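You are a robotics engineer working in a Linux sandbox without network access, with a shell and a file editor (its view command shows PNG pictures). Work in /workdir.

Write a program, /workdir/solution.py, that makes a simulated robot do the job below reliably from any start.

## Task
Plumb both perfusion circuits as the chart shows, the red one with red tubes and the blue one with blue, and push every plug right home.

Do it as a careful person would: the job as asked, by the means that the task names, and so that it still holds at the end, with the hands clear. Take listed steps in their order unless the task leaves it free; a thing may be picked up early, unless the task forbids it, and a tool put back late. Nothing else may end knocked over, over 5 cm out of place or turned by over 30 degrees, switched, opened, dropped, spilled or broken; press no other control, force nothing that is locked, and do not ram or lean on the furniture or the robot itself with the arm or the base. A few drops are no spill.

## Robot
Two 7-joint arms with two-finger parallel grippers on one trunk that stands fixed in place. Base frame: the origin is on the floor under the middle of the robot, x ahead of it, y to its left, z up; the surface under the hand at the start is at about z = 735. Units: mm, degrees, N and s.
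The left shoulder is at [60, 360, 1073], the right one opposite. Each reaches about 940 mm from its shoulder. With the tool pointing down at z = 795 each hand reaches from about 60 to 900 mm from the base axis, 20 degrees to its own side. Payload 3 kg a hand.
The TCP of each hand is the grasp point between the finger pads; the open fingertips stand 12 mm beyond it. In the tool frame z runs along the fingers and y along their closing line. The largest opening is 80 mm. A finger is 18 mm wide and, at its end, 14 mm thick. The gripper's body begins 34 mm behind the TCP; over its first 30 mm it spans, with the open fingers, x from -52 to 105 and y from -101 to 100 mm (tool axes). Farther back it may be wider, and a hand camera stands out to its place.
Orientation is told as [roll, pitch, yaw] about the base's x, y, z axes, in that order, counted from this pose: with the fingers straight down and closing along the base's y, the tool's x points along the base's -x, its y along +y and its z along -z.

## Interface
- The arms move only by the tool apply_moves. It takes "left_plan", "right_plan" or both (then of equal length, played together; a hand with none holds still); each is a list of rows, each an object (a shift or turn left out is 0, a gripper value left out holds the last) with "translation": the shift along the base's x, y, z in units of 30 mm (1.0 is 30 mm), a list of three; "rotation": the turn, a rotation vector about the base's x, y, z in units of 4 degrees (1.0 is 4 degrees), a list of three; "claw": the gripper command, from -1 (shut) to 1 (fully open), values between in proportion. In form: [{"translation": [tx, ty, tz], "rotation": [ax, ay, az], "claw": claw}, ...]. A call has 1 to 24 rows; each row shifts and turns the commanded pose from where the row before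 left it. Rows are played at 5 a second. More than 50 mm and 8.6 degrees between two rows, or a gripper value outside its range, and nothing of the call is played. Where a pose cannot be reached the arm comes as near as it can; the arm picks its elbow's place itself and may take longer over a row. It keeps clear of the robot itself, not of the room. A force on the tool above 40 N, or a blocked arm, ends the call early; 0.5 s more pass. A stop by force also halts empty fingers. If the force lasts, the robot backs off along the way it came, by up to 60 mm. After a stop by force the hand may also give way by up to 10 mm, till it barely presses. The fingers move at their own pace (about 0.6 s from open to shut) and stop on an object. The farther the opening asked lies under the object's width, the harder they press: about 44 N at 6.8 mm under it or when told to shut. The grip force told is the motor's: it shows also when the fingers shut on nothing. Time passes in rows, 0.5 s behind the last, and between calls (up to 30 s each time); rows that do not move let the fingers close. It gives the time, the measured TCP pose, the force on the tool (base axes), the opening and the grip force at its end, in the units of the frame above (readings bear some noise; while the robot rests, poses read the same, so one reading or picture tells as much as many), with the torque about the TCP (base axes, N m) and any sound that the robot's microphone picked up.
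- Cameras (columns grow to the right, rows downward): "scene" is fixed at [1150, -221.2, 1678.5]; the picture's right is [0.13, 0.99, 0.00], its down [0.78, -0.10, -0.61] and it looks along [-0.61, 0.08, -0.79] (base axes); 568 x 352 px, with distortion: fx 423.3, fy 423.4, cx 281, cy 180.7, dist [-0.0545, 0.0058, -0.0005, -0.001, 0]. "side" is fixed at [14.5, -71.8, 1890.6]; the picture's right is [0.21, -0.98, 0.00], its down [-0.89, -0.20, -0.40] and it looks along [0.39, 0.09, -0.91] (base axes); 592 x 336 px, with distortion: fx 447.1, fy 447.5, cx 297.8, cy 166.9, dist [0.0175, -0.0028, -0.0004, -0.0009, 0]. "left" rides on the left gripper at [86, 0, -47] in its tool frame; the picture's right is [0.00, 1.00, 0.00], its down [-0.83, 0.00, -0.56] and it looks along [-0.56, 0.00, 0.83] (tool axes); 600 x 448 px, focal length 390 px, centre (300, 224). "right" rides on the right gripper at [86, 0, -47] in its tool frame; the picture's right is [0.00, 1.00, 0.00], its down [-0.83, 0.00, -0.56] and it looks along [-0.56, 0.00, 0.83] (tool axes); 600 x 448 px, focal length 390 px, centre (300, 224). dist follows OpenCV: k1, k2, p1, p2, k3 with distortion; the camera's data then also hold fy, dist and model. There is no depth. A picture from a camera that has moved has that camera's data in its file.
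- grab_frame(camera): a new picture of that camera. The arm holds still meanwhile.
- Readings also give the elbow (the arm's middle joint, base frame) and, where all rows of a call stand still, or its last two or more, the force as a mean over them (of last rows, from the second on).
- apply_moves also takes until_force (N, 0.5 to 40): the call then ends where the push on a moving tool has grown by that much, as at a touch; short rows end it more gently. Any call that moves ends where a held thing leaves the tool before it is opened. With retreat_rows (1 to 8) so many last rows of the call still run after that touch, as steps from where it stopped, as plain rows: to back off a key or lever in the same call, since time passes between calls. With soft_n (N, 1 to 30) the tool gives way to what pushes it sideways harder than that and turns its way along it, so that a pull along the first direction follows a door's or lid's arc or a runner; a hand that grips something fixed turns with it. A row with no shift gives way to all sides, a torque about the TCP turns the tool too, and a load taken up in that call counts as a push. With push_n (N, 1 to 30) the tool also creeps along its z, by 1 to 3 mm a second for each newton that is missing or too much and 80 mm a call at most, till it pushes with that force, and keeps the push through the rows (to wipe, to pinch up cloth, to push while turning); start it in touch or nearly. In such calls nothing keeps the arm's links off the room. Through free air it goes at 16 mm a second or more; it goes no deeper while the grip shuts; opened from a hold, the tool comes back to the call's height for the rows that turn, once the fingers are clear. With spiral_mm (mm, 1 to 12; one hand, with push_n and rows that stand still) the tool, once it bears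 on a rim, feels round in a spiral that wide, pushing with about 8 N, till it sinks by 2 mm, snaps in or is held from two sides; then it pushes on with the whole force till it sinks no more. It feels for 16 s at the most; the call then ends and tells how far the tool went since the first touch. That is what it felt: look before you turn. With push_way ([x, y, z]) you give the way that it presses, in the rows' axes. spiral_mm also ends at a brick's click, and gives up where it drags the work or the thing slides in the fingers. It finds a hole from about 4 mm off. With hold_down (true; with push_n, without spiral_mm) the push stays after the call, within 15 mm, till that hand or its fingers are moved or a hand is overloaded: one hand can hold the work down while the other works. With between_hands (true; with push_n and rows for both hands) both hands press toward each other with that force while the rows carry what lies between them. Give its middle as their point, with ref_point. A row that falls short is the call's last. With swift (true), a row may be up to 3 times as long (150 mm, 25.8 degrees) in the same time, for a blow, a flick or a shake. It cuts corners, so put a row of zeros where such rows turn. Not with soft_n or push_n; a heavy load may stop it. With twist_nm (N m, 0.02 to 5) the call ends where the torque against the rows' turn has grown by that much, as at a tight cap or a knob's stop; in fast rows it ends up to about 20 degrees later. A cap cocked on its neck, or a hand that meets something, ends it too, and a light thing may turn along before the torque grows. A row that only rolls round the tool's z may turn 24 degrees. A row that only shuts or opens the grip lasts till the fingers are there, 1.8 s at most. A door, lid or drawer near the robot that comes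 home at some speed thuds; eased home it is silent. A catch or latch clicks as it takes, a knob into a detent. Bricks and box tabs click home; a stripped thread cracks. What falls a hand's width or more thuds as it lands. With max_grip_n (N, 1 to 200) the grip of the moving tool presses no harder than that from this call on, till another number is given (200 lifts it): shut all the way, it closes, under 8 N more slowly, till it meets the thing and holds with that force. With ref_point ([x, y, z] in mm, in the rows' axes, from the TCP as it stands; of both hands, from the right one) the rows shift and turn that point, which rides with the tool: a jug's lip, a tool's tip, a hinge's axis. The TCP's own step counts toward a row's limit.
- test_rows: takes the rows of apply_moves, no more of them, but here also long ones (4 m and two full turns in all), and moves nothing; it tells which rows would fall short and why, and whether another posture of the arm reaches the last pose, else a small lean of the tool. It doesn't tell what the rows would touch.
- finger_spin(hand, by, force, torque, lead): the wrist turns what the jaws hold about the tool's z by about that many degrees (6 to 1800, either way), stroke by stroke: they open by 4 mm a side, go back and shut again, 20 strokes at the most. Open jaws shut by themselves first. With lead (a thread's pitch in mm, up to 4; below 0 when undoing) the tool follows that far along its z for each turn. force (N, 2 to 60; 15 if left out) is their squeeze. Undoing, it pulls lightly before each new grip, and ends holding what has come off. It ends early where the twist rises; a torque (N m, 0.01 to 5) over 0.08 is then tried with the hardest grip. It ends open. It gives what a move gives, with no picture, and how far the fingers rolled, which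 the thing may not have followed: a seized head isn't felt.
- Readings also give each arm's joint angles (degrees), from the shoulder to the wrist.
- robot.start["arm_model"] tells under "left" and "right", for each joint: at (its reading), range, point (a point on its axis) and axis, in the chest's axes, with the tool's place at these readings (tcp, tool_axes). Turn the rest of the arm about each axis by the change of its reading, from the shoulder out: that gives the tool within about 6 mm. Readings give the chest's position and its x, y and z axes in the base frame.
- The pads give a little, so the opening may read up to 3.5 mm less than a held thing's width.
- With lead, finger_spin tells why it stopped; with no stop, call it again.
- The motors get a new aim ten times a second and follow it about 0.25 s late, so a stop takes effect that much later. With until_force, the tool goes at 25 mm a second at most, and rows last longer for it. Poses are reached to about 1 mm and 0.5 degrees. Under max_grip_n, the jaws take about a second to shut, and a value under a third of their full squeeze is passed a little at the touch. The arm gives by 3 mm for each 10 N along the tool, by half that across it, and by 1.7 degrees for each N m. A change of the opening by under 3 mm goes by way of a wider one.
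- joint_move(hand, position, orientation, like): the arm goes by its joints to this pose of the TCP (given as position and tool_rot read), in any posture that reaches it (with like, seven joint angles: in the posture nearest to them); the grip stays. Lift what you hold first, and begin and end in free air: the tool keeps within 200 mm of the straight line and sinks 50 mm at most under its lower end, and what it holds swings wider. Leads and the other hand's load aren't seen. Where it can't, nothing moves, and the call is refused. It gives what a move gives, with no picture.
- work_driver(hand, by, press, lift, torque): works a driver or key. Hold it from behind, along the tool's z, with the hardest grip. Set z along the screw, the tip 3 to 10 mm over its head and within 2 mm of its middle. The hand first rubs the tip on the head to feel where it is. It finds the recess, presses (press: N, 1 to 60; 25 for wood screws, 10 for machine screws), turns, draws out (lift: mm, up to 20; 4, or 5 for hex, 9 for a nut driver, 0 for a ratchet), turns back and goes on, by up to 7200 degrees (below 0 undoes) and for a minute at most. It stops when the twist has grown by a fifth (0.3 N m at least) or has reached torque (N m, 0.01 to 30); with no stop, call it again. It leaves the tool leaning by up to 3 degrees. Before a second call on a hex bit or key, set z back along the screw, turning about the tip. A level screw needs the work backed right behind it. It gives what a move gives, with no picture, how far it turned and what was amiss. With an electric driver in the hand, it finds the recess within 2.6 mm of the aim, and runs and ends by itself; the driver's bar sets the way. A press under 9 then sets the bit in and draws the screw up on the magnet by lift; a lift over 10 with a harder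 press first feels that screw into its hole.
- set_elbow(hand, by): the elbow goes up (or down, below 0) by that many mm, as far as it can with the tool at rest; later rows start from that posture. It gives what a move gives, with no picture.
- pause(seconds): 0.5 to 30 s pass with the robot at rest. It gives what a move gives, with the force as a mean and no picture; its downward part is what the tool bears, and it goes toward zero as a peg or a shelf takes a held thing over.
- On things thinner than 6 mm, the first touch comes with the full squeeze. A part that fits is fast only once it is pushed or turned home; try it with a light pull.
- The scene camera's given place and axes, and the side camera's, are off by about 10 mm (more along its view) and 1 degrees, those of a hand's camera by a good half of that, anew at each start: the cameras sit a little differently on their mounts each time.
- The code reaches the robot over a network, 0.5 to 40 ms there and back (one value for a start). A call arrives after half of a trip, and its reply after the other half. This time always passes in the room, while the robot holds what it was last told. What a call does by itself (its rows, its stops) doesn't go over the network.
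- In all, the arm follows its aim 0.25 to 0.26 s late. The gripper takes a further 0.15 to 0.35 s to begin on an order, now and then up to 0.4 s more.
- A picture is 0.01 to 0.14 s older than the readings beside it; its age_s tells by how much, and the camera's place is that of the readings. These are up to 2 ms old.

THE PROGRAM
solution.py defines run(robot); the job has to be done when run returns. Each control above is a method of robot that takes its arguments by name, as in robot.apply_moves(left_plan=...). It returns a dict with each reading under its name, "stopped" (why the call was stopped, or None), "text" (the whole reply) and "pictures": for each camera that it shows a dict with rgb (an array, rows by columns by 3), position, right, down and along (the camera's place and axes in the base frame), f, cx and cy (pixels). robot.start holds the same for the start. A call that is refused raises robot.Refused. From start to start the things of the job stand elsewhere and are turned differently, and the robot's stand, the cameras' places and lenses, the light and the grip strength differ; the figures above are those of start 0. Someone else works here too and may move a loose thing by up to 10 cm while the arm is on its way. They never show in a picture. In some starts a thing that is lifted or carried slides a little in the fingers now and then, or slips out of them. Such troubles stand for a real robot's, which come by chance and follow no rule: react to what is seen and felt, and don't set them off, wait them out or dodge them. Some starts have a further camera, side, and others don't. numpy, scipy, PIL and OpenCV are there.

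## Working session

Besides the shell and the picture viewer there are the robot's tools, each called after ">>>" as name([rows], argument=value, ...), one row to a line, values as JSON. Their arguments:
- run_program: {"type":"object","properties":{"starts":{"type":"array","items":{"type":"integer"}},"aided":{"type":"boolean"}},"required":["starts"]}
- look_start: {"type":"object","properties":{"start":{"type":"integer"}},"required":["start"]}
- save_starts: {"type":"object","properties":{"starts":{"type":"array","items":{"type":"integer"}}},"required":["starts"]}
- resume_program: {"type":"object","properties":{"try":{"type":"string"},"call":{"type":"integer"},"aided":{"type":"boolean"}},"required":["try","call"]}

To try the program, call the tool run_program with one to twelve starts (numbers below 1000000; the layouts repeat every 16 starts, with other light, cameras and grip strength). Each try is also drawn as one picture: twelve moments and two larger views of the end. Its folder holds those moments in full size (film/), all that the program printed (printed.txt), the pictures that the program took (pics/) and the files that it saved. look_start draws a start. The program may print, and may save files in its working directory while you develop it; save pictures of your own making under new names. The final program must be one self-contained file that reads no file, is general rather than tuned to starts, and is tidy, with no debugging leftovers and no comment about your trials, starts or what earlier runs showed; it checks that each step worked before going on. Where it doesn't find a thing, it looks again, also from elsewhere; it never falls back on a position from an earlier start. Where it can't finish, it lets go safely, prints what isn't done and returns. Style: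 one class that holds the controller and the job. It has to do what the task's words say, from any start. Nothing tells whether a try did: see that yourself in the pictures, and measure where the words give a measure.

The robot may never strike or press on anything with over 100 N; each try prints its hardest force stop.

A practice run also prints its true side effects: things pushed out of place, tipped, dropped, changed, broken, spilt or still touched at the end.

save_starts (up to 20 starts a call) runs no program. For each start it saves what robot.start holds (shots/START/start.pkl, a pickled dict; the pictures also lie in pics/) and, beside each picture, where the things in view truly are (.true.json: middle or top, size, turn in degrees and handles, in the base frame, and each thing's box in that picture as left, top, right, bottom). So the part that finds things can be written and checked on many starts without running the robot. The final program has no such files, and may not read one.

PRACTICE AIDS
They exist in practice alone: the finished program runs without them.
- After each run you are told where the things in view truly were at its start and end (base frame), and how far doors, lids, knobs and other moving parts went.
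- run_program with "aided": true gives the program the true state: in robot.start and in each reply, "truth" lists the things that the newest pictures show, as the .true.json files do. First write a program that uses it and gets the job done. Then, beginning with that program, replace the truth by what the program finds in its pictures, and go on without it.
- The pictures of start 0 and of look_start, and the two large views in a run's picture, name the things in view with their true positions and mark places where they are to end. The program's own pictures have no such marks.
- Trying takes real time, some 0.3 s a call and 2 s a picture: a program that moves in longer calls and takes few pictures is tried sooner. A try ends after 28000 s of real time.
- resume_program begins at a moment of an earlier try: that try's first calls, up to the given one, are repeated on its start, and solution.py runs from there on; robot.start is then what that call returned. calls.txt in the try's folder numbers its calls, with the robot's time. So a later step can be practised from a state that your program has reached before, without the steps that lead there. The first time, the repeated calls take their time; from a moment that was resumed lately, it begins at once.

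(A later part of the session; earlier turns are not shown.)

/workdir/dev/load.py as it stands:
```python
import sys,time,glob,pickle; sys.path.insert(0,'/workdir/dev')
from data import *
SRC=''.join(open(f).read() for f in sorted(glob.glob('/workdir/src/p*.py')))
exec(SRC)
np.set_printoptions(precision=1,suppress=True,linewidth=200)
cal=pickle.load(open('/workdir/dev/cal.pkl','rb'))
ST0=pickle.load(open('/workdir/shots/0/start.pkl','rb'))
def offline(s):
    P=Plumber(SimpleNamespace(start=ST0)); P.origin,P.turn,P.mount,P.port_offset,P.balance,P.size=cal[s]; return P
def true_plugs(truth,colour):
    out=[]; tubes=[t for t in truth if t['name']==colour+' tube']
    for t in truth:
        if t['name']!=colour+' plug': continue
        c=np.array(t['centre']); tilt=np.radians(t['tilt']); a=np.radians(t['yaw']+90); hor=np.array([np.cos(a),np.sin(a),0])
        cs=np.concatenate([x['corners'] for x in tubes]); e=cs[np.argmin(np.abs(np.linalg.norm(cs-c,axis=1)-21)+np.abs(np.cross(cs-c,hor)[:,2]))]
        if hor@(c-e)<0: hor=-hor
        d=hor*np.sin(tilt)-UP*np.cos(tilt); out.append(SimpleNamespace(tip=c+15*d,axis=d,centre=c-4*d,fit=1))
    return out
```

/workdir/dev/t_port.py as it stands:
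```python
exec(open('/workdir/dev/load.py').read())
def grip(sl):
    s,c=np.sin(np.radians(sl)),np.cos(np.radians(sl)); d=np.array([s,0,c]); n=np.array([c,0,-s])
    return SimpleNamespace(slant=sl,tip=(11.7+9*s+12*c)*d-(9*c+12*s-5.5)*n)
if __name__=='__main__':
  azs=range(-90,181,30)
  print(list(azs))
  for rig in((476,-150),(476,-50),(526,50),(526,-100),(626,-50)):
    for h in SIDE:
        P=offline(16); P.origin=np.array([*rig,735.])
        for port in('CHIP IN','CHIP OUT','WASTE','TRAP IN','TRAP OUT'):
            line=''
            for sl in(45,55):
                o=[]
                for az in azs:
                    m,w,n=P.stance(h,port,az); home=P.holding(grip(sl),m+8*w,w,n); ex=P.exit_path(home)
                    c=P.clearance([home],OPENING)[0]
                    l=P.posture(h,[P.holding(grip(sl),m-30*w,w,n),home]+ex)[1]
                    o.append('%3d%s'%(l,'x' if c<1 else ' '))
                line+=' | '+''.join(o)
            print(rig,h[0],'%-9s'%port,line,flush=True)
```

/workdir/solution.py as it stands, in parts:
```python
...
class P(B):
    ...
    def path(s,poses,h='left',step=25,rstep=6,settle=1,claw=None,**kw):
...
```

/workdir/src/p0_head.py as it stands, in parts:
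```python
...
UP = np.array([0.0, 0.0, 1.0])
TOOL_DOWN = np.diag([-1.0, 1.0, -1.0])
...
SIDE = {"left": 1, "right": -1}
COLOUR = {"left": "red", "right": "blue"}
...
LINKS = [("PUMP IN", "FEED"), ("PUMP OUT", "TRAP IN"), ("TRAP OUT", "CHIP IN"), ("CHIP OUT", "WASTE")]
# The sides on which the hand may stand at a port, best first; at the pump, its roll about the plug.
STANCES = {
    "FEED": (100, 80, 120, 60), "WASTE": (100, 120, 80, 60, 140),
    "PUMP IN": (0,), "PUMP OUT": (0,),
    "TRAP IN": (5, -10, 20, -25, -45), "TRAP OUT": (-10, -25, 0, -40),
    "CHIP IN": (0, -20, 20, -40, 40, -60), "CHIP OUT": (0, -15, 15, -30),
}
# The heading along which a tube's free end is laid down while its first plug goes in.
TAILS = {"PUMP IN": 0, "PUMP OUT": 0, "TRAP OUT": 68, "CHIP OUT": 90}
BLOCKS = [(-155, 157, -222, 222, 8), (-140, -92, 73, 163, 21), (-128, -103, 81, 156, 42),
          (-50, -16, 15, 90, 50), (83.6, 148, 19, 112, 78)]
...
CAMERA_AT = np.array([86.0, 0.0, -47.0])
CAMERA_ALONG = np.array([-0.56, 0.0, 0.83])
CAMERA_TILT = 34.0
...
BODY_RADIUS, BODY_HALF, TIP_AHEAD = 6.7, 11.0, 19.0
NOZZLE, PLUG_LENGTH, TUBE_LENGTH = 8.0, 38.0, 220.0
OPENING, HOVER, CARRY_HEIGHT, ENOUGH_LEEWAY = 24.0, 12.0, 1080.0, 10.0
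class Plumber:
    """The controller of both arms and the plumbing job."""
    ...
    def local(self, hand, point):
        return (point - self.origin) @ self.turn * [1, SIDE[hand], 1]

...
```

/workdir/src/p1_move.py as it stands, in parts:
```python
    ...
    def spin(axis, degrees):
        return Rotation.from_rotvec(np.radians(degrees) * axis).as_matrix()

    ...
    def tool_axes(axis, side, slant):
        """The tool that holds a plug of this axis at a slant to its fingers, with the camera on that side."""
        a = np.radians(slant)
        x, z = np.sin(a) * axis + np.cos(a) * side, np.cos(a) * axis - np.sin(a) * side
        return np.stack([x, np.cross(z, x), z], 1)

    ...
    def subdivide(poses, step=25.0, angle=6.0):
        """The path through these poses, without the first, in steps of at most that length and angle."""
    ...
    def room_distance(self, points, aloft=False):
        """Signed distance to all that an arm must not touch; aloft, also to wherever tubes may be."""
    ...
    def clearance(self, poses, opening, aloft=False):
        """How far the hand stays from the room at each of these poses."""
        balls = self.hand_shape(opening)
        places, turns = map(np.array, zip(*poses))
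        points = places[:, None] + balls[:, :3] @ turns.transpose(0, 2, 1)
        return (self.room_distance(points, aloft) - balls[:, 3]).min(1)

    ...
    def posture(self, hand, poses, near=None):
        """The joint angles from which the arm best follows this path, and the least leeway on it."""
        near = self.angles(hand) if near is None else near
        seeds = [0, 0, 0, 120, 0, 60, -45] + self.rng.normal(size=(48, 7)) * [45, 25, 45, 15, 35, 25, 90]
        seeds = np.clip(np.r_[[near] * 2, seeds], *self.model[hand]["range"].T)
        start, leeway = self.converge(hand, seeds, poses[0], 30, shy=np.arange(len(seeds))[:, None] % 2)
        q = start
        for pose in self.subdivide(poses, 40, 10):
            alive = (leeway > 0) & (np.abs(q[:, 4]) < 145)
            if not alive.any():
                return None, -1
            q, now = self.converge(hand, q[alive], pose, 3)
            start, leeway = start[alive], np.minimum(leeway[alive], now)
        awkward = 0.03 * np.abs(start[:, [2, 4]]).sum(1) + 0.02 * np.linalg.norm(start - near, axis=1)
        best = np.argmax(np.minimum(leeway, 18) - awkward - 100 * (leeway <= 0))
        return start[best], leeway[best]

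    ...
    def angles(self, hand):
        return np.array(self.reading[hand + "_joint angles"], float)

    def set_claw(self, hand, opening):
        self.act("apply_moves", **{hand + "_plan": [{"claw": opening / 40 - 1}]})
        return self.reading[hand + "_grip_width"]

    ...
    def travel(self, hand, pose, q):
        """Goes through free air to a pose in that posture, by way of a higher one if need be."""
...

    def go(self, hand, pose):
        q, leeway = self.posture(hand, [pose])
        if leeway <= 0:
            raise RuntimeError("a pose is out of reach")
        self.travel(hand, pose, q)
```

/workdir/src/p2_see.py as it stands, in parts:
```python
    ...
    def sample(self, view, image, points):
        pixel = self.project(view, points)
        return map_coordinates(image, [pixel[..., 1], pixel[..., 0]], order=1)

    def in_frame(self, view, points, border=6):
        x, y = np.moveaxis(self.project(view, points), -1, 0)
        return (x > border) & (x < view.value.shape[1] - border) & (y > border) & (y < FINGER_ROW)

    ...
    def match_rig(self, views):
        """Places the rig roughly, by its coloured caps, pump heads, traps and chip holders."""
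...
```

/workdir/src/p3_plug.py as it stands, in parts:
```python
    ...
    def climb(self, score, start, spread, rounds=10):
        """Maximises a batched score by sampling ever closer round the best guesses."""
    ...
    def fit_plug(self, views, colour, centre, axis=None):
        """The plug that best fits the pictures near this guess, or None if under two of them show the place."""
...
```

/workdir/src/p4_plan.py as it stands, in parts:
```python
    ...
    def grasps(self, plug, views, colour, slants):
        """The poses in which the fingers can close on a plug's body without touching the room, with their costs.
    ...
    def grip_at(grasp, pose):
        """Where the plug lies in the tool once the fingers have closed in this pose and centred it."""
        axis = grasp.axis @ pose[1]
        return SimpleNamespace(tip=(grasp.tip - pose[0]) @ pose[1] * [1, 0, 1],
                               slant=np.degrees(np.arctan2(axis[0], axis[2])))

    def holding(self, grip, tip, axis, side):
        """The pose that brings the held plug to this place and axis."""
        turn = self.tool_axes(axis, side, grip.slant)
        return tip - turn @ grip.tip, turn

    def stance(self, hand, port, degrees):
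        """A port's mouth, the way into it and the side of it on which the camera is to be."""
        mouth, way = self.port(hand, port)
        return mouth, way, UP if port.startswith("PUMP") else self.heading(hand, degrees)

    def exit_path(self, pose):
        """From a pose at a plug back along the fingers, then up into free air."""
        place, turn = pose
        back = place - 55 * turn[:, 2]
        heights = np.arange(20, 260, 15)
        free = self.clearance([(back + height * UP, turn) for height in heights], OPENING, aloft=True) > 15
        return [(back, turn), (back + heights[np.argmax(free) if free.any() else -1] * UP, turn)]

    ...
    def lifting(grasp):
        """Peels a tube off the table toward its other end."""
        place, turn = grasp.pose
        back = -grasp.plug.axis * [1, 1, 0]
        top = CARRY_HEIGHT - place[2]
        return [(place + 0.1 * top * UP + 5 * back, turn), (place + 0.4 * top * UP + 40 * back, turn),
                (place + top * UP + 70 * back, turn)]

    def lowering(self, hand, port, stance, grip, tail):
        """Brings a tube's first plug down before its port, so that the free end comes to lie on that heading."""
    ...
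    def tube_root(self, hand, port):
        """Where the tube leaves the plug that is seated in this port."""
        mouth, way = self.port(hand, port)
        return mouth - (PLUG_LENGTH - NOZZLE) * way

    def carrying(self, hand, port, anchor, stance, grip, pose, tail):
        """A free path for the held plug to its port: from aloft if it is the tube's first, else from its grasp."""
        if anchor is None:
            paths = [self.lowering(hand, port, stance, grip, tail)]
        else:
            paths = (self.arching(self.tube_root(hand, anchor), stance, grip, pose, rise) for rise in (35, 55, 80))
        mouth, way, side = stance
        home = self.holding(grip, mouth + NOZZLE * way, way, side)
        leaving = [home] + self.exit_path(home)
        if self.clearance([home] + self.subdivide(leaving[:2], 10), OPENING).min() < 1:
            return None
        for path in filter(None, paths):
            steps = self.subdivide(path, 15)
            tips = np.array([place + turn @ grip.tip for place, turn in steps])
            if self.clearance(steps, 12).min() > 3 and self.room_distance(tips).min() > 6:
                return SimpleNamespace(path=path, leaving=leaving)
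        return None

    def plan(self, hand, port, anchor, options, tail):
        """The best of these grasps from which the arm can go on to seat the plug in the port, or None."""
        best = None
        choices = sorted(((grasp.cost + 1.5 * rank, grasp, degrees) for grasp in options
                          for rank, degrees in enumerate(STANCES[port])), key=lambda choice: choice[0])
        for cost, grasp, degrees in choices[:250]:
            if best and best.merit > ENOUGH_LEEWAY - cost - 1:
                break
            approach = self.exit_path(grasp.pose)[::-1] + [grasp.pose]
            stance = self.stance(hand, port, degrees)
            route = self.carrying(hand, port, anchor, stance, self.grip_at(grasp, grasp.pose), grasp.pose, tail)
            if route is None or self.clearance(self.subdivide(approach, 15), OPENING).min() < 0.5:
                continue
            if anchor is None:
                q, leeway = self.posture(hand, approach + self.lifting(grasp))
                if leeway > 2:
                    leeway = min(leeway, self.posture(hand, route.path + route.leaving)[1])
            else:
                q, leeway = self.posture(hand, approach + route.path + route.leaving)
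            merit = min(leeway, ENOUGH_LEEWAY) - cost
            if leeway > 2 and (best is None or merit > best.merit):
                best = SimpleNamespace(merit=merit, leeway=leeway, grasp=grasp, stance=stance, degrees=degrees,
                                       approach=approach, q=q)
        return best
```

```bash
cd /workdir && cat > src/p5_job.py <<'EOF'

    # ------------------------------------------------------------------ looking about

    def look(self, camera):
        time.sleep(0.3)
        return self.view(camera, self.act("grab_frame", camera=camera)["pictures"][camera])

    def look_from(self, hand, outlooks, count=None):
        """Pictures from the first few of these outlooks (place on the rig, distance, heading, tilt) in reach."""
        self.make_room(hand)
        views = []
        for uvz, distance, heading, tilt in outlooks:
            turn = self.tool_axes(-UP, self.heading(hand, heading), tilt - CAMERA_TILT)
            pose = self.place(hand, uvz) - turn @ (distance * CAMERA_ALONG + CAMERA_AT), turn
            if len(views) != count and self.clearance([pose], 80, aloft=True)[0] > 0 and self.go(hand, pose):
                views.append(self.look(hand))
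        return views

    def make_room(self, hand):
        for other in SIDE.keys() - {hand}:
            self.park(other)

    def park(self, hand):
        rest = np.array([330, self.origin[1] + 400 * SIDE[hand], 1130]), TOOL_DOWN
        if np.linalg.norm(self.pose(hand)[0] - rest[0]) > 30 and not self.go(hand, rest):
            raise RuntimeError(f"the {hand} arm cannot make room")

    def survey(self):
        """Finds the rig and measures its ports and the hand cameras."""
        for hand, side in SIDE.items():
            place, turn = self.pose(hand)
            self.follow(hand, [(place + 90 * UP, turn)])
            self.go(hand, (np.array([400.0, 340 * side - 40, 1130]), self.spin(np.eye(3)[0], -20 * side) @ TOOL_DOWN))
        overview = [self.look(camera) for camera in ("scene", *SIDE)]
        self.match_rig(overview)
        views = []
        for outlooks in RIG_OUTLOOKS:
            for hand in SIDE:
                views += self.look_from(hand, outlooks)
            if self.calibrate(views):
                return
            self.match_rig(overview + views)
        raise RuntimeError("the rig's ports were not found")

    def free_plugs(self, hand, views):
        """The plugs of this hand's colour in the pictures that are not seated."""
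        seats = [mouth - BODY_HALF * way for mouth, way in (self.port(*key) for key in self.seated)]
        return [plug for plug in self.find_plugs(views, COLOUR[hand])
                if all(np.linalg.norm(plug.centre - seat) > 15 for seat in seats)]

    def tube_fit(self, hand, views, anchor, plug):
        """How much of a tube between the plug in that port and this plug shows in the pictures, from 0 to 1."""
        root, way = self.tube_root(hand, anchor), self.port(hand, anchor)[1]
        collar = plug.tip - PLUG_LENGTH * plug.axis
        if np.linalg.norm(collar - root) > TUBE_LENGTH + 8:
            return 0.0
        t = np.linspace(0, 1, 36)[:, None]
        basis = [1, 5, 10, 10, 5, 1] * t ** np.arange(6) * (1 - t) ** np.arange(5, -1, -1)
        gaps = [cv2.distanceTransform((view.tint[COLOUR[hand]] < 0.35).astype(np.uint8), cv2.DIST_L2, 3)
                for view in views]
        leads = np.array([root, root - 44 * way, collar - 44 * plug.axis, collar])

        def trace(x):
            ends = np.tile(leads, (len(x), 1, 1))
            curves = basis @ np.concatenate([ends[:, :2], x.reshape(-1, 2, 3), ends[:, 2:]], 1)
            seen = np.array([self.in_frame(view, curves) for view in views])
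            misses = np.array([self.sample(view, gap, curves) for view, gap in zip(views, gaps)])
            return curves, seen, misses

        def score(x):
            curves, seen, misses = trace(x)
            length = np.linalg.norm(np.diff(curves, axis=1), axis=2).sum(1)
            return -np.where(seen, np.sqrt(np.minimum(misses, 30) + 1), 1.5).mean((0, 2)) - abs(length - TUBE_LENGTH) / 80

        start = (np.array([[2, 1], [1, 2]]) @ leads[1:3] / 3).ravel()
        tries = np.array([self.climb(score, start, [spread] * 6, 14) for spread in (15, 30, 50, 70)])
        _, seen, misses = trace(tries[np.argmax(score(tries))][None])
        return float(((seen & (misses < 2.5)).sum(0) >= np.maximum(seen.sum(0) * 0.6, 1)).mean())

    def find_tail(self, hand, anchor):
        """The free plug of the tube that is seated in that port, in a list, and the pictures that show it."""
        expected = self.tube_root(hand, anchor) + self.heading(hand, TAILS[anchor]) * (190 if "PUMP" in anchor else 140)
        u, v, _ = self.local(hand, expected)
        views = self.look_from(hand, [((u, v, 25), 290, heading, tilt) for heading, tilt in
                                      ((90, 28), (-60, 22), (170, 15), (20, 25), (130, 30))], 3)
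        plugs = self.free_plugs(hand, views)
        fits = [self.tube_fit(hand, views, anchor, plug) for plug in plugs]
        return [plugs[np.argmax(fits)]] if plugs and max(fits) > 0.75 else [], views

    def find_loose(self, hand):
        """The plugs of tubes that lie loose, and the pictures that show them."""
        views = self.look_from(hand, TABLE_OUTLOOKS)
        anchors = [port for link in LINKS for port in link if sum((hand, end) in self.seated for end in link) == 1
                   and (hand, port) in self.seated]
        return [plug for plug in self.free_plugs(hand, views) if plug.fit > 0.5
                and all(self.tube_fit(hand, views, anchor, plug) < 0.75 for anchor in anchors)], views

    # ------------------------------------------------------------------ the job

    def move(self, hand, poses, **options):
        if not self.follow(hand, poses, **options):
            raise RuntimeError("the hand did not get where it was sent")

    def lag(self, hand):
        return self.aim[hand][0] - self.pose(hand)[0]

    def pick(self, hand, plan, views):
        """Takes the plug after a close look at it; gives the grasp as it was made and the grip."""
        grasp = plan.grasp
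        self.set_claw(hand, grasp.opening)
        self.travel(hand, plan.approach[0], plan.q)
        self.move(hand, plan.approach[1:2])
        plug = self.fit_plug(views + [self.look(hand)], COLOUR[hand], grasp.plug.centre, grasp.plug.axis)
        if plug is None or plug.last_fit < 0.45 or np.linalg.norm(plug.tip - grasp.plug.tip) > 7:
            raise RuntimeError("the plug is not where it was seen")
        grasp = self.grasp(plug, grasp.side, grasp.slant, grasp.skew) or grasp
        place, turn = grasp.pose[0] + self.lag(hand), grasp.pose[1]
        self.move(hand, [(place - 22 * turn[:, 2], turn)])
        self.follow(hand, [(place, turn)], step=6, until_force=8)
        if np.linalg.norm(self.pose(hand)[0] - grasp.pose[0]) > 4.5:
            raise RuntimeError("something is in the fingers' way")
        if not 10 < self.set_claw(hand, 0) < 13.5:
            raise RuntimeError("the fingers did not close on one plug")
        grasp.pose = self.pose(hand)
        self.look(hand)
        return grasp, self.grip_at(grasp, grasp.pose)

    def insert(self, hand, stance, grip):
        """Feels the held plug into its port and pushes it home."""
        mouth, way, side = stance
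        self.look(hand)
        for offset in (0, 4, -4):
            place, turn = self.holding(grip, mouth - 2.5 * way + offset * side, way, side)
            self.follow(hand, [(place + self.lag(hand), turn)], step=6, until_force=8)
            snaps = self.heard.count("snap")
            self.act("apply_moves", **{hand + "_plan": [{}] * 3}, push_n=14, push_way=way.tolist(), spiral_mm=4)
            place, turn = self.aim[hand] = self.pose(hand)
            if self.heard.count("snap") > snaps:
                return
            self.move(hand, [(place - HOVER * way, turn)])
        raise RuntimeError("the plug did not go in")

    def let_go(self, hand):
        self.set_claw(hand, OPENING)
        self.move(hand, self.exit_path(self.pose(hand)), step=15)

    def seat(self, hand, port, anchor):
        """Seats in this port the free end of the tube in the anchor port, or with no anchor a loose tube's plug."""
        plugs, views = self.find_tail(hand, anchor) if anchor else self.find_loose(hand)
        options = [grasp for plug in plugs for grasp in self.grasps(plug, views, COLOUR[hand], SLANTS)]
        plan = self.plan(hand, port, anchor, options, TAILS.get(port))
        if plan is None:
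            raise RuntimeError("no plug can be brought there")
        grasp, grip = self.pick(hand, plan, views)
        route = self.carrying(hand, port, anchor, plan.stance, grip, grasp.pose, TAILS.get(port), -2.5)
        if route is None:
            raise RuntimeError("there is no free way to the port")
        if anchor is None:
            self.move(hand, self.lifting(grasp))
            q, leeway = self.posture(hand, route.path + route.leaving)
            if leeway <= 0:
                raise RuntimeError("the port is out of reach")
            self.travel(hand, route.path[0], q)
        self.move(hand, route.path, step=18)
        self.insert(hand, plan.stance, grip)
        self.seated.add((hand, port))
        self.let_go(hand)

    def steps(self):
        """The ports in the order of their turn, each with its hand and the port at the other end of its tube."""
        for link in LINKS:
            ends = (link, link[::-1])
            if link[0] == "PUMP OUT":
                yield from ((hand, *end) for end in ends for hand in SIDE)
            else:
                yield from ((hand, *end) for hand in SIDE for end in ends)

    def plumb(self):
        self.survey()
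        self.work()

    def work(self):
        for hand, port, other in self.steps():
            for _ in range(2):
                if (hand, port) in self.seated or (port not in TAILS and (hand, other) not in self.seated):
                    break
                try:
                    self.seat(hand, port, other if (hand, other) in self.seated else None)
                except RuntimeError as setback:
                    print(f"{COLOUR[hand]} {port}: {setback}")
                    self.let_go(hand)
        for hand in SIDE:
            self.park(hand)


def run(robot):
    Plumber(robot).plumb()
EOF
python3 - <<'EOF'
s=open('/workdir/src/p0_head.py').read()
a=s.index('STANCES = {'); b=s.index('# The heading along')
s=s[:a]+'''STANCES = {
    "FEED": (100, 80, 120, 60), "WASTE": (85, 70, 100, 120),
    "PUMP IN": (0,), "PUMP OUT": (0,),
    "TRAP IN": (0, -12, -25, -40), "TRAP OUT": (-12, -25, -35, -45),
    "CHIP IN": (-15, -30, -45, -60), "CHIP OUT": (-10, -22, -33, -42, -50),
}
'''+s[b:]
s=s.replace('''BLOCKS = [''','''SLANTS = (45, 50, 40, 55, 62, 70, 80)
# Where a hand camera looks: a place on the rig, and the distance, heading and tilt from which it does.
RIG_OUTLOOKS = (
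    [((-20, 60, 50), 330, 0, 25), ((10, 90, 50), 260, -30, 48), ((-10, 110, 50), 260, 90, 40),
     ((-10, 110, 50), 250, 160, 10)],
    [((60, 140, 60), 280, 90, 15), ((-60, 110, 50), 280, -60, 20), ((50, 70, 50), 300, 10, 45)],
    [((0, 100, 50), 380, 120, 25), ((0, 100, 50), 380, -20, 35), ((0, 100, 50), 320, 60, 30)],
)
TABLE_OUTLOOKS = [((-40, 320, 0), 400, 0, 14), ((0, 370, 0), 400, 45, 25), ((100, 340, 0), 400, 100, 15)]
BLOCKS = [''')
open('/workdir/src/p0_head.py','w').write(s)
s=open('/workdir/src/p1_move.py').read()
a=s.index('    def go(self')
s=s[:a]+'''    def go(self, hand, pose):
        """Goes through free air to a pose in whichever posture suits it; False if it is out of reach."""
        q, leeway = self.posture(hand, [pose])
        if leeway > 0:
            self.travel(hand, pose, q)
        return leeway > 0
'''
s=s.replace('''        q = start
        for pose in''','''        q = start
        for pose in''')
open('/workdir/src/p1_move.py','w').write(s)
s=open('/workdir/src/p4_plan.py').read()
s=s.replace("def carrying(self, hand, port, anchor, stance, grip, pose, tail):","def carrying(self, hand, port, anchor, stance, grip, pose, tail, margin=0):")
s=s.replace("OPENING).min() < 1:","OPENING).min() < 1 + margin:").replace("min() > 3 and self.room_distance(tips).min() > 6:","min() > 3 + margin and self.room_distance(tips).min() > 6 + margin:")
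s=s.replace("self.subdivide(approach, 15), OPENING)","self.subdivide(approach, 15), grasp.opening)")
open('/workdir/src/p4_plan.py','w').write(s)
EOF
cat > dev/wrap.py <<'EOF'


import pickle, os, sys, traceback
np.set_printoptions(precision=1, suppress=True, linewidth=220)
RESUME = None
class Dev(Plumber):
    def __init__(s, robot):
        s.f = open('dev.txt', 'w'); s.n = 0; s.pics = []; s.stack = []; s.extra = {}
        if RESUME:
            st = pickle.load(open(RESUME, 'rb')); s.__dict__.update(st); s.robot = robot; s.reading = robot.start
        else: Plumber.__init__(s, robot)
    def note(s, *a): print('[%d t%.0f]' % (s.n, s.reading['time']), *a, file=s.f, flush=True)
    def act(s, name, **kw):
        r = Plumber.act(s, name, **kw); s.n += 1
        if name == 'grab_frame':
            d = dict(r['pictures'][kw['camera']]); d.update(cam=kw['camera'], n=s.n, tag='/'.join(s.stack), truth=r.get('truth'), state={k: v for k, v in s.reading.items() if k not in ('pictures', 'truth', 'arm_model')}, seated=set(s.seated), **s.extra)
            os.makedirs('log', exist_ok=True); pickle.dump(d, open('log/%04d.pkl' % s.n, 'wb')); s.truth = r.get('truth')
        else:
            ex = [l for l in r['text'].split('\n') if not l.startswith(('left_', 'right_', 'chest', 'time', 'stops so', 'truth'))]
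            if ex: s.note('   ', name, ex)
            if name == 'joint_move':
                e = np.abs(s.angles(kw['hand']) - kw['like']).max()
                if e > 12: s.note('    posture differs', s.angles(kw['hand']), np.array(kw['like']))
        return r
    def seat(s, hand, port, anchor):
        pickle.dump({k: v for k, v in s.__dict__.items() if k not in ('robot', 'f', 'reading', 'pics')}, open('state%04d.pkl' % s.n, 'wb'))
        s.note('=== seat', hand, port, anchor, 'cpu %.0f' % time.process_time()); s.extra = dict(step=(hand, port, anchor))
        try: return Plumber.seat(s, hand, port, anchor)
        except RuntimeError as e: s.note('!!! setback', e); raise
    def calibrate(s, views):
        r = Plumber.calibrate(s, views); s.note('cal', r, len(views), s.origin, s.size); return r
    def find_plugs(s, views, colour):
        r = Plumber.find_plugs(s, views, colour); h = 'left' if colour == 'red' else 'right'
        s.note('  plugs', len(views), ' '.join('%s%.2f' % (s.local(h, p.tip).round().astype(int), p.fit) for p in r)); return r
    def tube_fit(s, hand, views, anchor, plug):
        r = Plumber.tube_fit(s, hand, views, anchor, plug)
        if r: s.note('  tube', anchor, s.local(hand, plug.tip), plug.axis.round(2).tolist(), '%.2f' % r)
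        return r
    def plan(s, hand, port, anchor, options, *a):
        t = time.process_time(); b = Plumber.plan(s, hand, port, anchor, options, *a)
        s.note('  plan', len(options), '%.1fs' % (time.process_time() - t), b and (s.local(hand, b.grasp.plug.tip), 'slant', b.grasp.slant, 'skew', b.grasp.skew, 'cost %.1f' % b.grasp.cost, 'stance', b.degrees, 'lee %.0f' % b.leeway, b.q.round())); return b
    def pick(s, hand, plan, views):
        g, grip = Plumber.pick(s, hand, plan, views); s.extra['grip'] = grip
        s.note('  picked', s.local(hand, g.tip), 'fit %.2f %.2f' % (g.plug.fit, g.plug.last_fit), 'w', s.reading[hand + '_grip_width'], 'F', s.reading[hand + '_force'], grip.tip, '%.1f' % grip.slant, s.true_tip(hand, grip)); return g, grip
    def true_tip(s, hand, grip):
        T = [np.array(t['centre']) for t in (getattr(s, 'truth', None) or []) if t['name'] == COLOUR[hand] + ' plug']
        if not T: return ''
        p, R = s.pose(hand); a = np.radians(grip.slant); d = np.array([np.sin(a), 0, np.cos(a)]); n = np.array([np.cos(a), 0, -np.sin(a)])
        e = (min(T, key=lambda c: np.linalg.norm(c - p)) - p) @ R + 15 * d - grip.tip
        return 'true(along,side) %.1f %.1f' % (e @ d, e @ n)
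    def insert(s, hand, stance, grip):
        try: return Plumber.insert(s, hand, stance, grip)
        finally:
            p, R = s.pose(hand); e = p + R @ grip.tip - stance[0]
            s.note('  insert depth %.1f side %.1f lat %.1f' % (e @ stance[1], e @ stance[2], e @ R[:, 1]), 'w', s.reading[hand + '_grip_width'], s.angles(hand).round())
    def follow(s, hand, poses, **kw):
        r = Plumber.follow(s, hand, poses, **kw)
        if not r: s.note('    short', s.pose(hand)[0] - poses[-1][0], s.angles(hand).round(), s.reading[hand + '_force'])
        return r
def tagged(name):
    f = getattr(Dev, name)
    def g(s, *a, **k):
        s.stack.append(name)
        try: return f(s, *a, **k)
        finally: s.stack.pop()
    setattr(Dev, name, g)
for name in ('survey', 'find_tail', 'find_loose', 'pick', 'insert', 'inspect'):
    if hasattr(Dev, name): tagged(name)
def run(robot):
    d = Dev(robot)
    try: d.work() if RESUME else d.plumb()
    except Exception: traceback.print_exc(file=d.f); traceback.print_exc()
    d.note('END', len(d.seated), 'cpu %.0f' % time.process_time()); print('seated', len(d.seated), 'calls', d.n)
EOF
cat > dev/build.sh <<'EOF'
#!/bin/bash
cd /workdir; cat src/p*.py > solution.py
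if [ "$1" != clean ]; then cat dev/wrap.py >> solution.py; [ -n "$1" ] && sed -i "s#^RESUME = None#RESUME = '$1'#" solution.py; fi
python3 -m py_compile solution.py && wc -l solution.py
EOF
chmod +x dev/build.sh; dev/build.sh
cat > dev/t_port2.py <<'EOF'
exec(open('/workdir/dev/t_port.py').read().split("if __name__")[0])
for rig in((476,-150),(476,-50),(526,50),(526,-100),(626,-50)):
    for h in SIDE:
        P=offline(16); P.origin=np.array([*rig,735.]); line=''
        for port,seated in(('PUMP IN',[]),('PUMP OUT',['PUMP IN']),('TRAP OUT',['TRAP IN']),('CHIP OUT',['CHIP IN'])):
            P.seated={(h,p) for p in seated}; line+=' | '+port
            for sl in(45,55):
                line+=' :'
                for az in STANCES[port]:
                    r=P.carrying(h,port,None,P.stance(h,port,az),grip(sl),None,TAILS[port])
                    line+='  x' if r is None else '%3d'%P.posture(h,r.path+r.leaving)[1]
        print(rig,h[0],line,flush=True)
EOF
python3 dev/t_port2.py
```

```text
977 solution.py
(476, -150) l  | PUMP IN :  x :  x | PUMP OUT : 44 : 38 | TRAP OUT : -1 10  x  x : -1  7  x  x | CHIP OUT : -1 -1  5  x  x : -1  3  5  x  x
(476, -150) r  | PUMP IN :  x :  x | PUMP OUT : 11 : 12 | TRAP OUT :  x  x  x  x :  x  x  x  x | CHIP OUT :  x  x -1  x  x :  x  x  x  x  x
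(476, -50) l  | PUMP IN :  x :  x | PUMP OUT : 34 : 33 | TRAP OUT : -1 -1  x  x : -1 -1  x  x | CHIP OUT :  x -1 -1  x  x :  x  x -1  x  x
(476, -50) r  | PUMP IN :  x :  x | PUMP OUT : 21 : 21 | TRAP OUT :  x -1  x  x :  x -1  x  x | CHIP OUT :  x  x -1  x  x :  x  x  x  x  x
(526, 50) l  | PUMP IN :  x :  x | PUMP OUT : 28 : 28 | TRAP OUT : -1 -1  x  x : -1 -1  x  x | CHIP OUT : -1 -1 -1  x  x : -1 -1 -1  x  x
(526, 50) r  | PUMP IN :  x :  x | PUMP OUT : 40 : 31 | TRAP OUT : -1 -1  x  x : -1 -1  x  x | CHIP OUT : -1 -1 -1  x  x : -1 -1  1  x  x
(526, -100) l  | PUMP IN :  x :  x | PUMP OUT : 39 : 35 | TRAP OUT : -1 -1  x  x : -1  1  x  x | CHIP OUT : -1 -1  6  x  x : -1 -1  5  x  x
(526, -100) r  | PUMP IN :  x :  x | PUMP OUT : 23 : 23 | TRAP OUT : -1 -1  x  x : -1 -1  x  x | CHIP OUT : -1 -1 -1  x  x : -1 -1 -1  x  x
(626, -50) l  | PUMP IN :  x :  x | PUMP OUT : 32 : 30 | TRAP OUT : -1 -1  x  x : -1 -1  x  x | CHIP OUT : -1 15 18  x  x : -1 -1 10  x  x
(626, -50) r  | PUMP IN :  x :  x | PUMP OUT : 27 : 21 | TRAP OUT : -1 -1  x  x : -1 -1  x  x | CHIP OUT : -1 11 14  x  x : -1 -1 -1  x  x
```

```bash
cd /workdir && cat > dev/t_x.py <<'EOF'
exec(open('/workdir/dev/t_port.py').read().split("if __name__")[0])
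P=offline(16); h='left'
for sl in(40,45,50,55,62,70,80):
    m,w,n=P.stance(h,'PUMP IN',0); g=grip(sl)
    path=P.lowering(h,'PUMP IN',(m,w,n),g,0); home=P.holding(g,m+8*w,w,n)
    print(sl,P.clearance(path,12),P.clearance([home]+P.exit_path(home),24),P.clearance(P.subdivide(path,15),12).min())
EOF
python3 dev/t_x.py
cat > dev/exp1.py <<'EOF'
def run(robot):
    s=Dev(robot); s.survey(); hand='left'; port='TRAP OUT'
    plugs,views=s.find_loose(hand)
    options=[g for p in plugs for g in s.grasps(p,views,'red',(45,50))]
    plan=s.plan(hand,'PUMP OUT',None,options,0)
    grasp,grip=s.pick(hand,plan,views); s.move(hand,s.lifting(grasp))
    mouth,way=s.port(hand,port)
    def pose(away,height,tail,tilt,stance):
        out=s.heading(hand,tail); lean=s.spin(np.cross(UP,out),tilt)
        return s.holding(grip,mouth+away*out+height*UP,lean@way,lean@s.heading(hand,stance))
    def report(tag):
        s.look('scene'); p,R=s.pose(hand); tip=p+R@grip.tip
        T=[t for t in s.truth if t['name']=='red plug']; tubes=[t for t in s.truth if t['name']=='red tube']
        tube=max(tubes,key=lambda t:t['top_z']); e=max(np.array(tube['corners']),key=lambda c:np.linalg.norm(c-tip)); d=(e-tip)
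        s.note(tag,'az %.0f r %.0f z %.0f'%(np.degrees(np.arctan2(d[1],-d[0])),np.hypot(*d[:2]),e[2]-735),'top',tube['top_z']-735,s.angles(hand).round())
    path=[pose(95,280,68,45,-112),pose(95,200,68,0,-112),pose(95,200,68,0,-70),pose(95,200,68,0,-30)]
    q,l=s.posture(hand,path); s.note(l); s.travel(hand,path[0],q); report('pitch45')
    for p,t in zip(path[1:],('vert','yaw-70','yaw-30')): s.follow(hand,[p]); report(t)
    s.act('pause',seconds=5); report('wait')
    for tilt in(10,20,30): s.follow(hand,[pose(95,200,68,tilt,-30)]); report('tilt %d'%tilt)
    s.act('pause',seconds=5); report('wait')
    s.follow(hand,[pose(95,200,68,20,-70),pose(95,200,68,45,-112)]); report('back')
    for a in((95,100,68,45,-112),(70,70,68,30,-85),(35,50,68,20,-50),(0,30,68,0,-25)):
        s.follow(hand,[pose(*a)],step=18); report(str(a))
    s.act('pause',seconds=5); report('wait')
EOF
dev/build.sh; cat dev/exp1.py >> solution.py
```

```text
40 [252.8  33.   -7.1  -8.6] [-5.8 13.3 63.3] -14.56468031224199
45 [252.9  34.9  -3.2  -6.6] [ 0.8 20.7 55.7] -10.721674550944272
50 [252.9  36.7   0.3  -4.3] [ 3.4 27.5 62.5] -7.149968097351867
55 [252.9  38.3   3.6  -1.4] [ 3.4 33.6 66.9] -3.3856300467232536
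62 [252.9  39.6   7.5   4. ] [ 3.4 37.6 64.6] 2.1080380506615395
70 [252.9  39.6  11.7  10.9] [ 3.4 33.  49.6] 8.506093409427322
80 [252.9  39.6  17.5  20. ] [ 3.4 27.2 42.8] 16.671642731509298
977 solution.py
```

>>> run_program(starts=[32,33,35], aided=true)

```text
start 32: the program ran to its end; ended at 126 s after 72 calls; force stops 0; side effects: pf red2 a is still touched; picture: runs/012_start32/film.png
truly, at the start (base frame, mm): red tube middle [598.0, 164.0, 739.0]; red plug middle [468.0, 158.0, 741.0], turned -88.0 degrees; red plug middle [729.0, 173.0, 741.0], turned -86.0 degrees; red tube middle [458.0, 194.0, 739.0]; red plug middle [328.0, 205.0, 741.0], turned -91.0 degrees; red plug middle [586.0, 169.0, 741.0], turned -104.0 degrees; red tube middle [551.0, 248.0, 739.0]; red plug middle [420.0, 254.0, 741.0], turned -97.0 degrees; red plug middle [680.0, 260.0, 741.0], turned -79.0 degrees; red tube middle [474.0, 347.0, 739.0]; red plug middle [353.0, 398.0, 741.0], turned -113.0 degrees; red plug middle [595.0, 297.0, 741.0], turned -113.0 degrees; blue tube middle [448.0, -388.0, 739.0]; blue plug middle [318.0, -384.0, 741.0], turned -87.0 degrees; blue plug middle [578.0, -406.0, 741.0], turned -100.0 degrees; blue tube middle [552.0, -399.0, 739.0]
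truly, at the end (base frame, mm): red tube middle [598.0, 164.0, 739.0]; red plug middle [468.0, 158.0, 741.0], turned -88.0 degrees; red plug middle [729.0, 173.0, 741.0], turned -86.0 degrees; red tube middle [458.0, 194.0, 739.0]; red plug middle [328.0, 205.0, 741.0], turned -91.0 degrees; red plug middle [586.0, 169.0, 741.0], turned -104.0 degrees; red tube middle [494.0, 47.0, 830.0]; red plug middle [496.0, -26.0, 830.0], turned -65.0 degrees; red plug middle [455.0, 133.0, 747.0], turned 16.0 degrees; red tube middle [474.0, 347.0, 739.0]; red plug middle [353.0, 398.0, 741.0], turned -113.0 degrees; red plug middle [595.0, 297.0, 741.0], turned -113.0 degrees; blue tube middle [448.0, -388.0, 739.0]; blue plug middle [318.0, -384.0, 741.0], turned -87.0 degrees; blue plug middle [578.0, -406.0, 741.0], turned -100.0 degrees; blue tube middle [552.0, -399.0, 739.0]

start 33: the program ran to its end; ended at 165 s after 86 calls; force stops 0; side effects: pf red2 a is still touched; picture: runs/012_start33/film.png
truly, at the start (base frame, mm): red tube middle [671.0, 246.0, 740.0]; red plug middle [552.0, 193.0, 742.0], turned -67.0 degrees; red plug middle [791.0, 300.0, 741.0], turned -65.0 degrees; red tube middle [718.0, 273.0, 740.0]; red plug middle [592.0, 240.0, 746.0], turned -72.0 degrees; red plug middle [847.0, 297.0, 741.0], turned -82.0 degrees; red tube middle [609.0, 270.0, 739.0]; red plug middle [479.0, 288.0, 741.0], turned -97.0 degrees; red plug middle [739.0, 254.0, 741.0], turned -97.0 degrees; red tube middle [641.0, 232.0, 739.0]; red plug middle [511.0, 250.0, 741.0], turned -97.0 degrees; red plug middle [771.0, 216.0, 741.0], turned -96.0 degrees; blue tube middle [684.0, -350.0, 739.0]; blue plug middle [561.0, -305.0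, 741.0], turned -109.0 degrees; blue plug middle [807.0, -394.0, 741.0], turned -109.0 degrees; blue tube middle [706.0, -356.0, 740.0]
truly, at the end (base frame, mm): red tube middle [640.0, 254.0, 740.0]; red plug middle [530.0, 184.0, 742.0], turned -53.0 degrees; red plug middle [761.0, 304.0, 741.0], turned -73.0 degrees; red tube middle [439.0, 211.0, 732.0]; red plug middle [354.0, 181.0, 652.0], turned -176.0 degrees; red plug middle [554.0, 257.0, 745.0], turned 78.0 degrees; red tube middle [592.0, 99.0, 830.0]; red plug middle [595.0, 24.0, 830.0], turned -64.0 degrees; red tube middle [641.0, 232.0, 739.0]; red plug middle [511.0, 249.0, 741.0], turned -98.0 degrees; red plug middle [771.0, 216.0, 741.0], turned -96.0 degrees; blue tube middle [684.0, -350.0, 739.0]; blue plug middle [561.0, -305.0, 741.0], turned -109.0 degrees; blue plug middle [807.0, -394.0, 741.0], turned -109.0 degrees; blue tube middle [706.0, -356.0, 740.0]; blue plug middle [595.0, -425.0, 741.0], turned -58.0 degrees

start 35: the program ran to its end; ended at 123 s after 71 calls; force stops 0; side effects: pf red3 a is still touched; picture: runs/012_start35/film.png
truly, at the start (base frame, mm): red tube middle [675.0, 350.0, 739.0]; red plug middle [556.0, 296.0, 741.0], turned -65.0 degrees; red plug middle [795.0, 404.0, 741.0], turned -67.0 degrees; red tube middle [561.0, 335.0, 739.0]; red plug middle [435.0, 372.0, 741.0], turned -103.0 degrees; red plug middle [684.0, 289.0, 741.0], turned -111.0 degrees; red tube middle [626.0, 427.0, 739.0]; red plug middle [496.0, 444.0, 741.0], turned -97.0 degrees; red plug middle [756.0, 410.0, 741.0], turned -97.0 degrees; red tube middle [580.0, 509.0, 739.0]; red plug middle [451.0, 530.0, 741.0], turned -99.0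 degrees; red plug middle [709.0, 488.0, 741.0], turned -99.0 degrees; blue tube middle [551.0, -238.0, 739.0]; blue plug middle [421.0, -253.0, 741.0], turned -83.0 degrees; blue plug middle [681.0, -223.0, 741.0], turned -83.0 degrees; blue tube middle [586.0, -290.0, 739.0]
truly, at the end (base frame, mm): red tube middle [675.0, 350.0, 739.0]; red plug middle [556.0, 296.0, 741.0], turned -65.0 degrees; red plug middle [795.0, 404.0, 741.0], turned -67.0 degrees; red tube middle [561.0, 335.0, 739.0]; red plug middle [435.0, 372.0, 741.0], turned -103.0 degrees; red plug middle [684.0, 289.0, 741.0], turned -111.0 degrees; red tube middle [626.0, 427.0, 739.0]; red plug middle [496.0, 444.0, 741.0], turned -97.0 degrees; red plug middle [756.0, 410.0, 741.0], turned -97.0 degrees; red tube middle [493.0, 197.0, 831.0]; red plug middle [495.0, 124.0, 829.0], turned -65.0 degrees; red plug middle [458.0, 284.0, 748.0], turned 13.0 degrees; blue tube middle [551.0, -238.0, 739.0]; blue plug middle [421.0, -253.0, 741.0], turned -83.0 degrees; blue plug middle [681.0, -223.0, 741.0], turned -83.0 degrees; blue tube middle [586.0, -290.0, 739.0]
```

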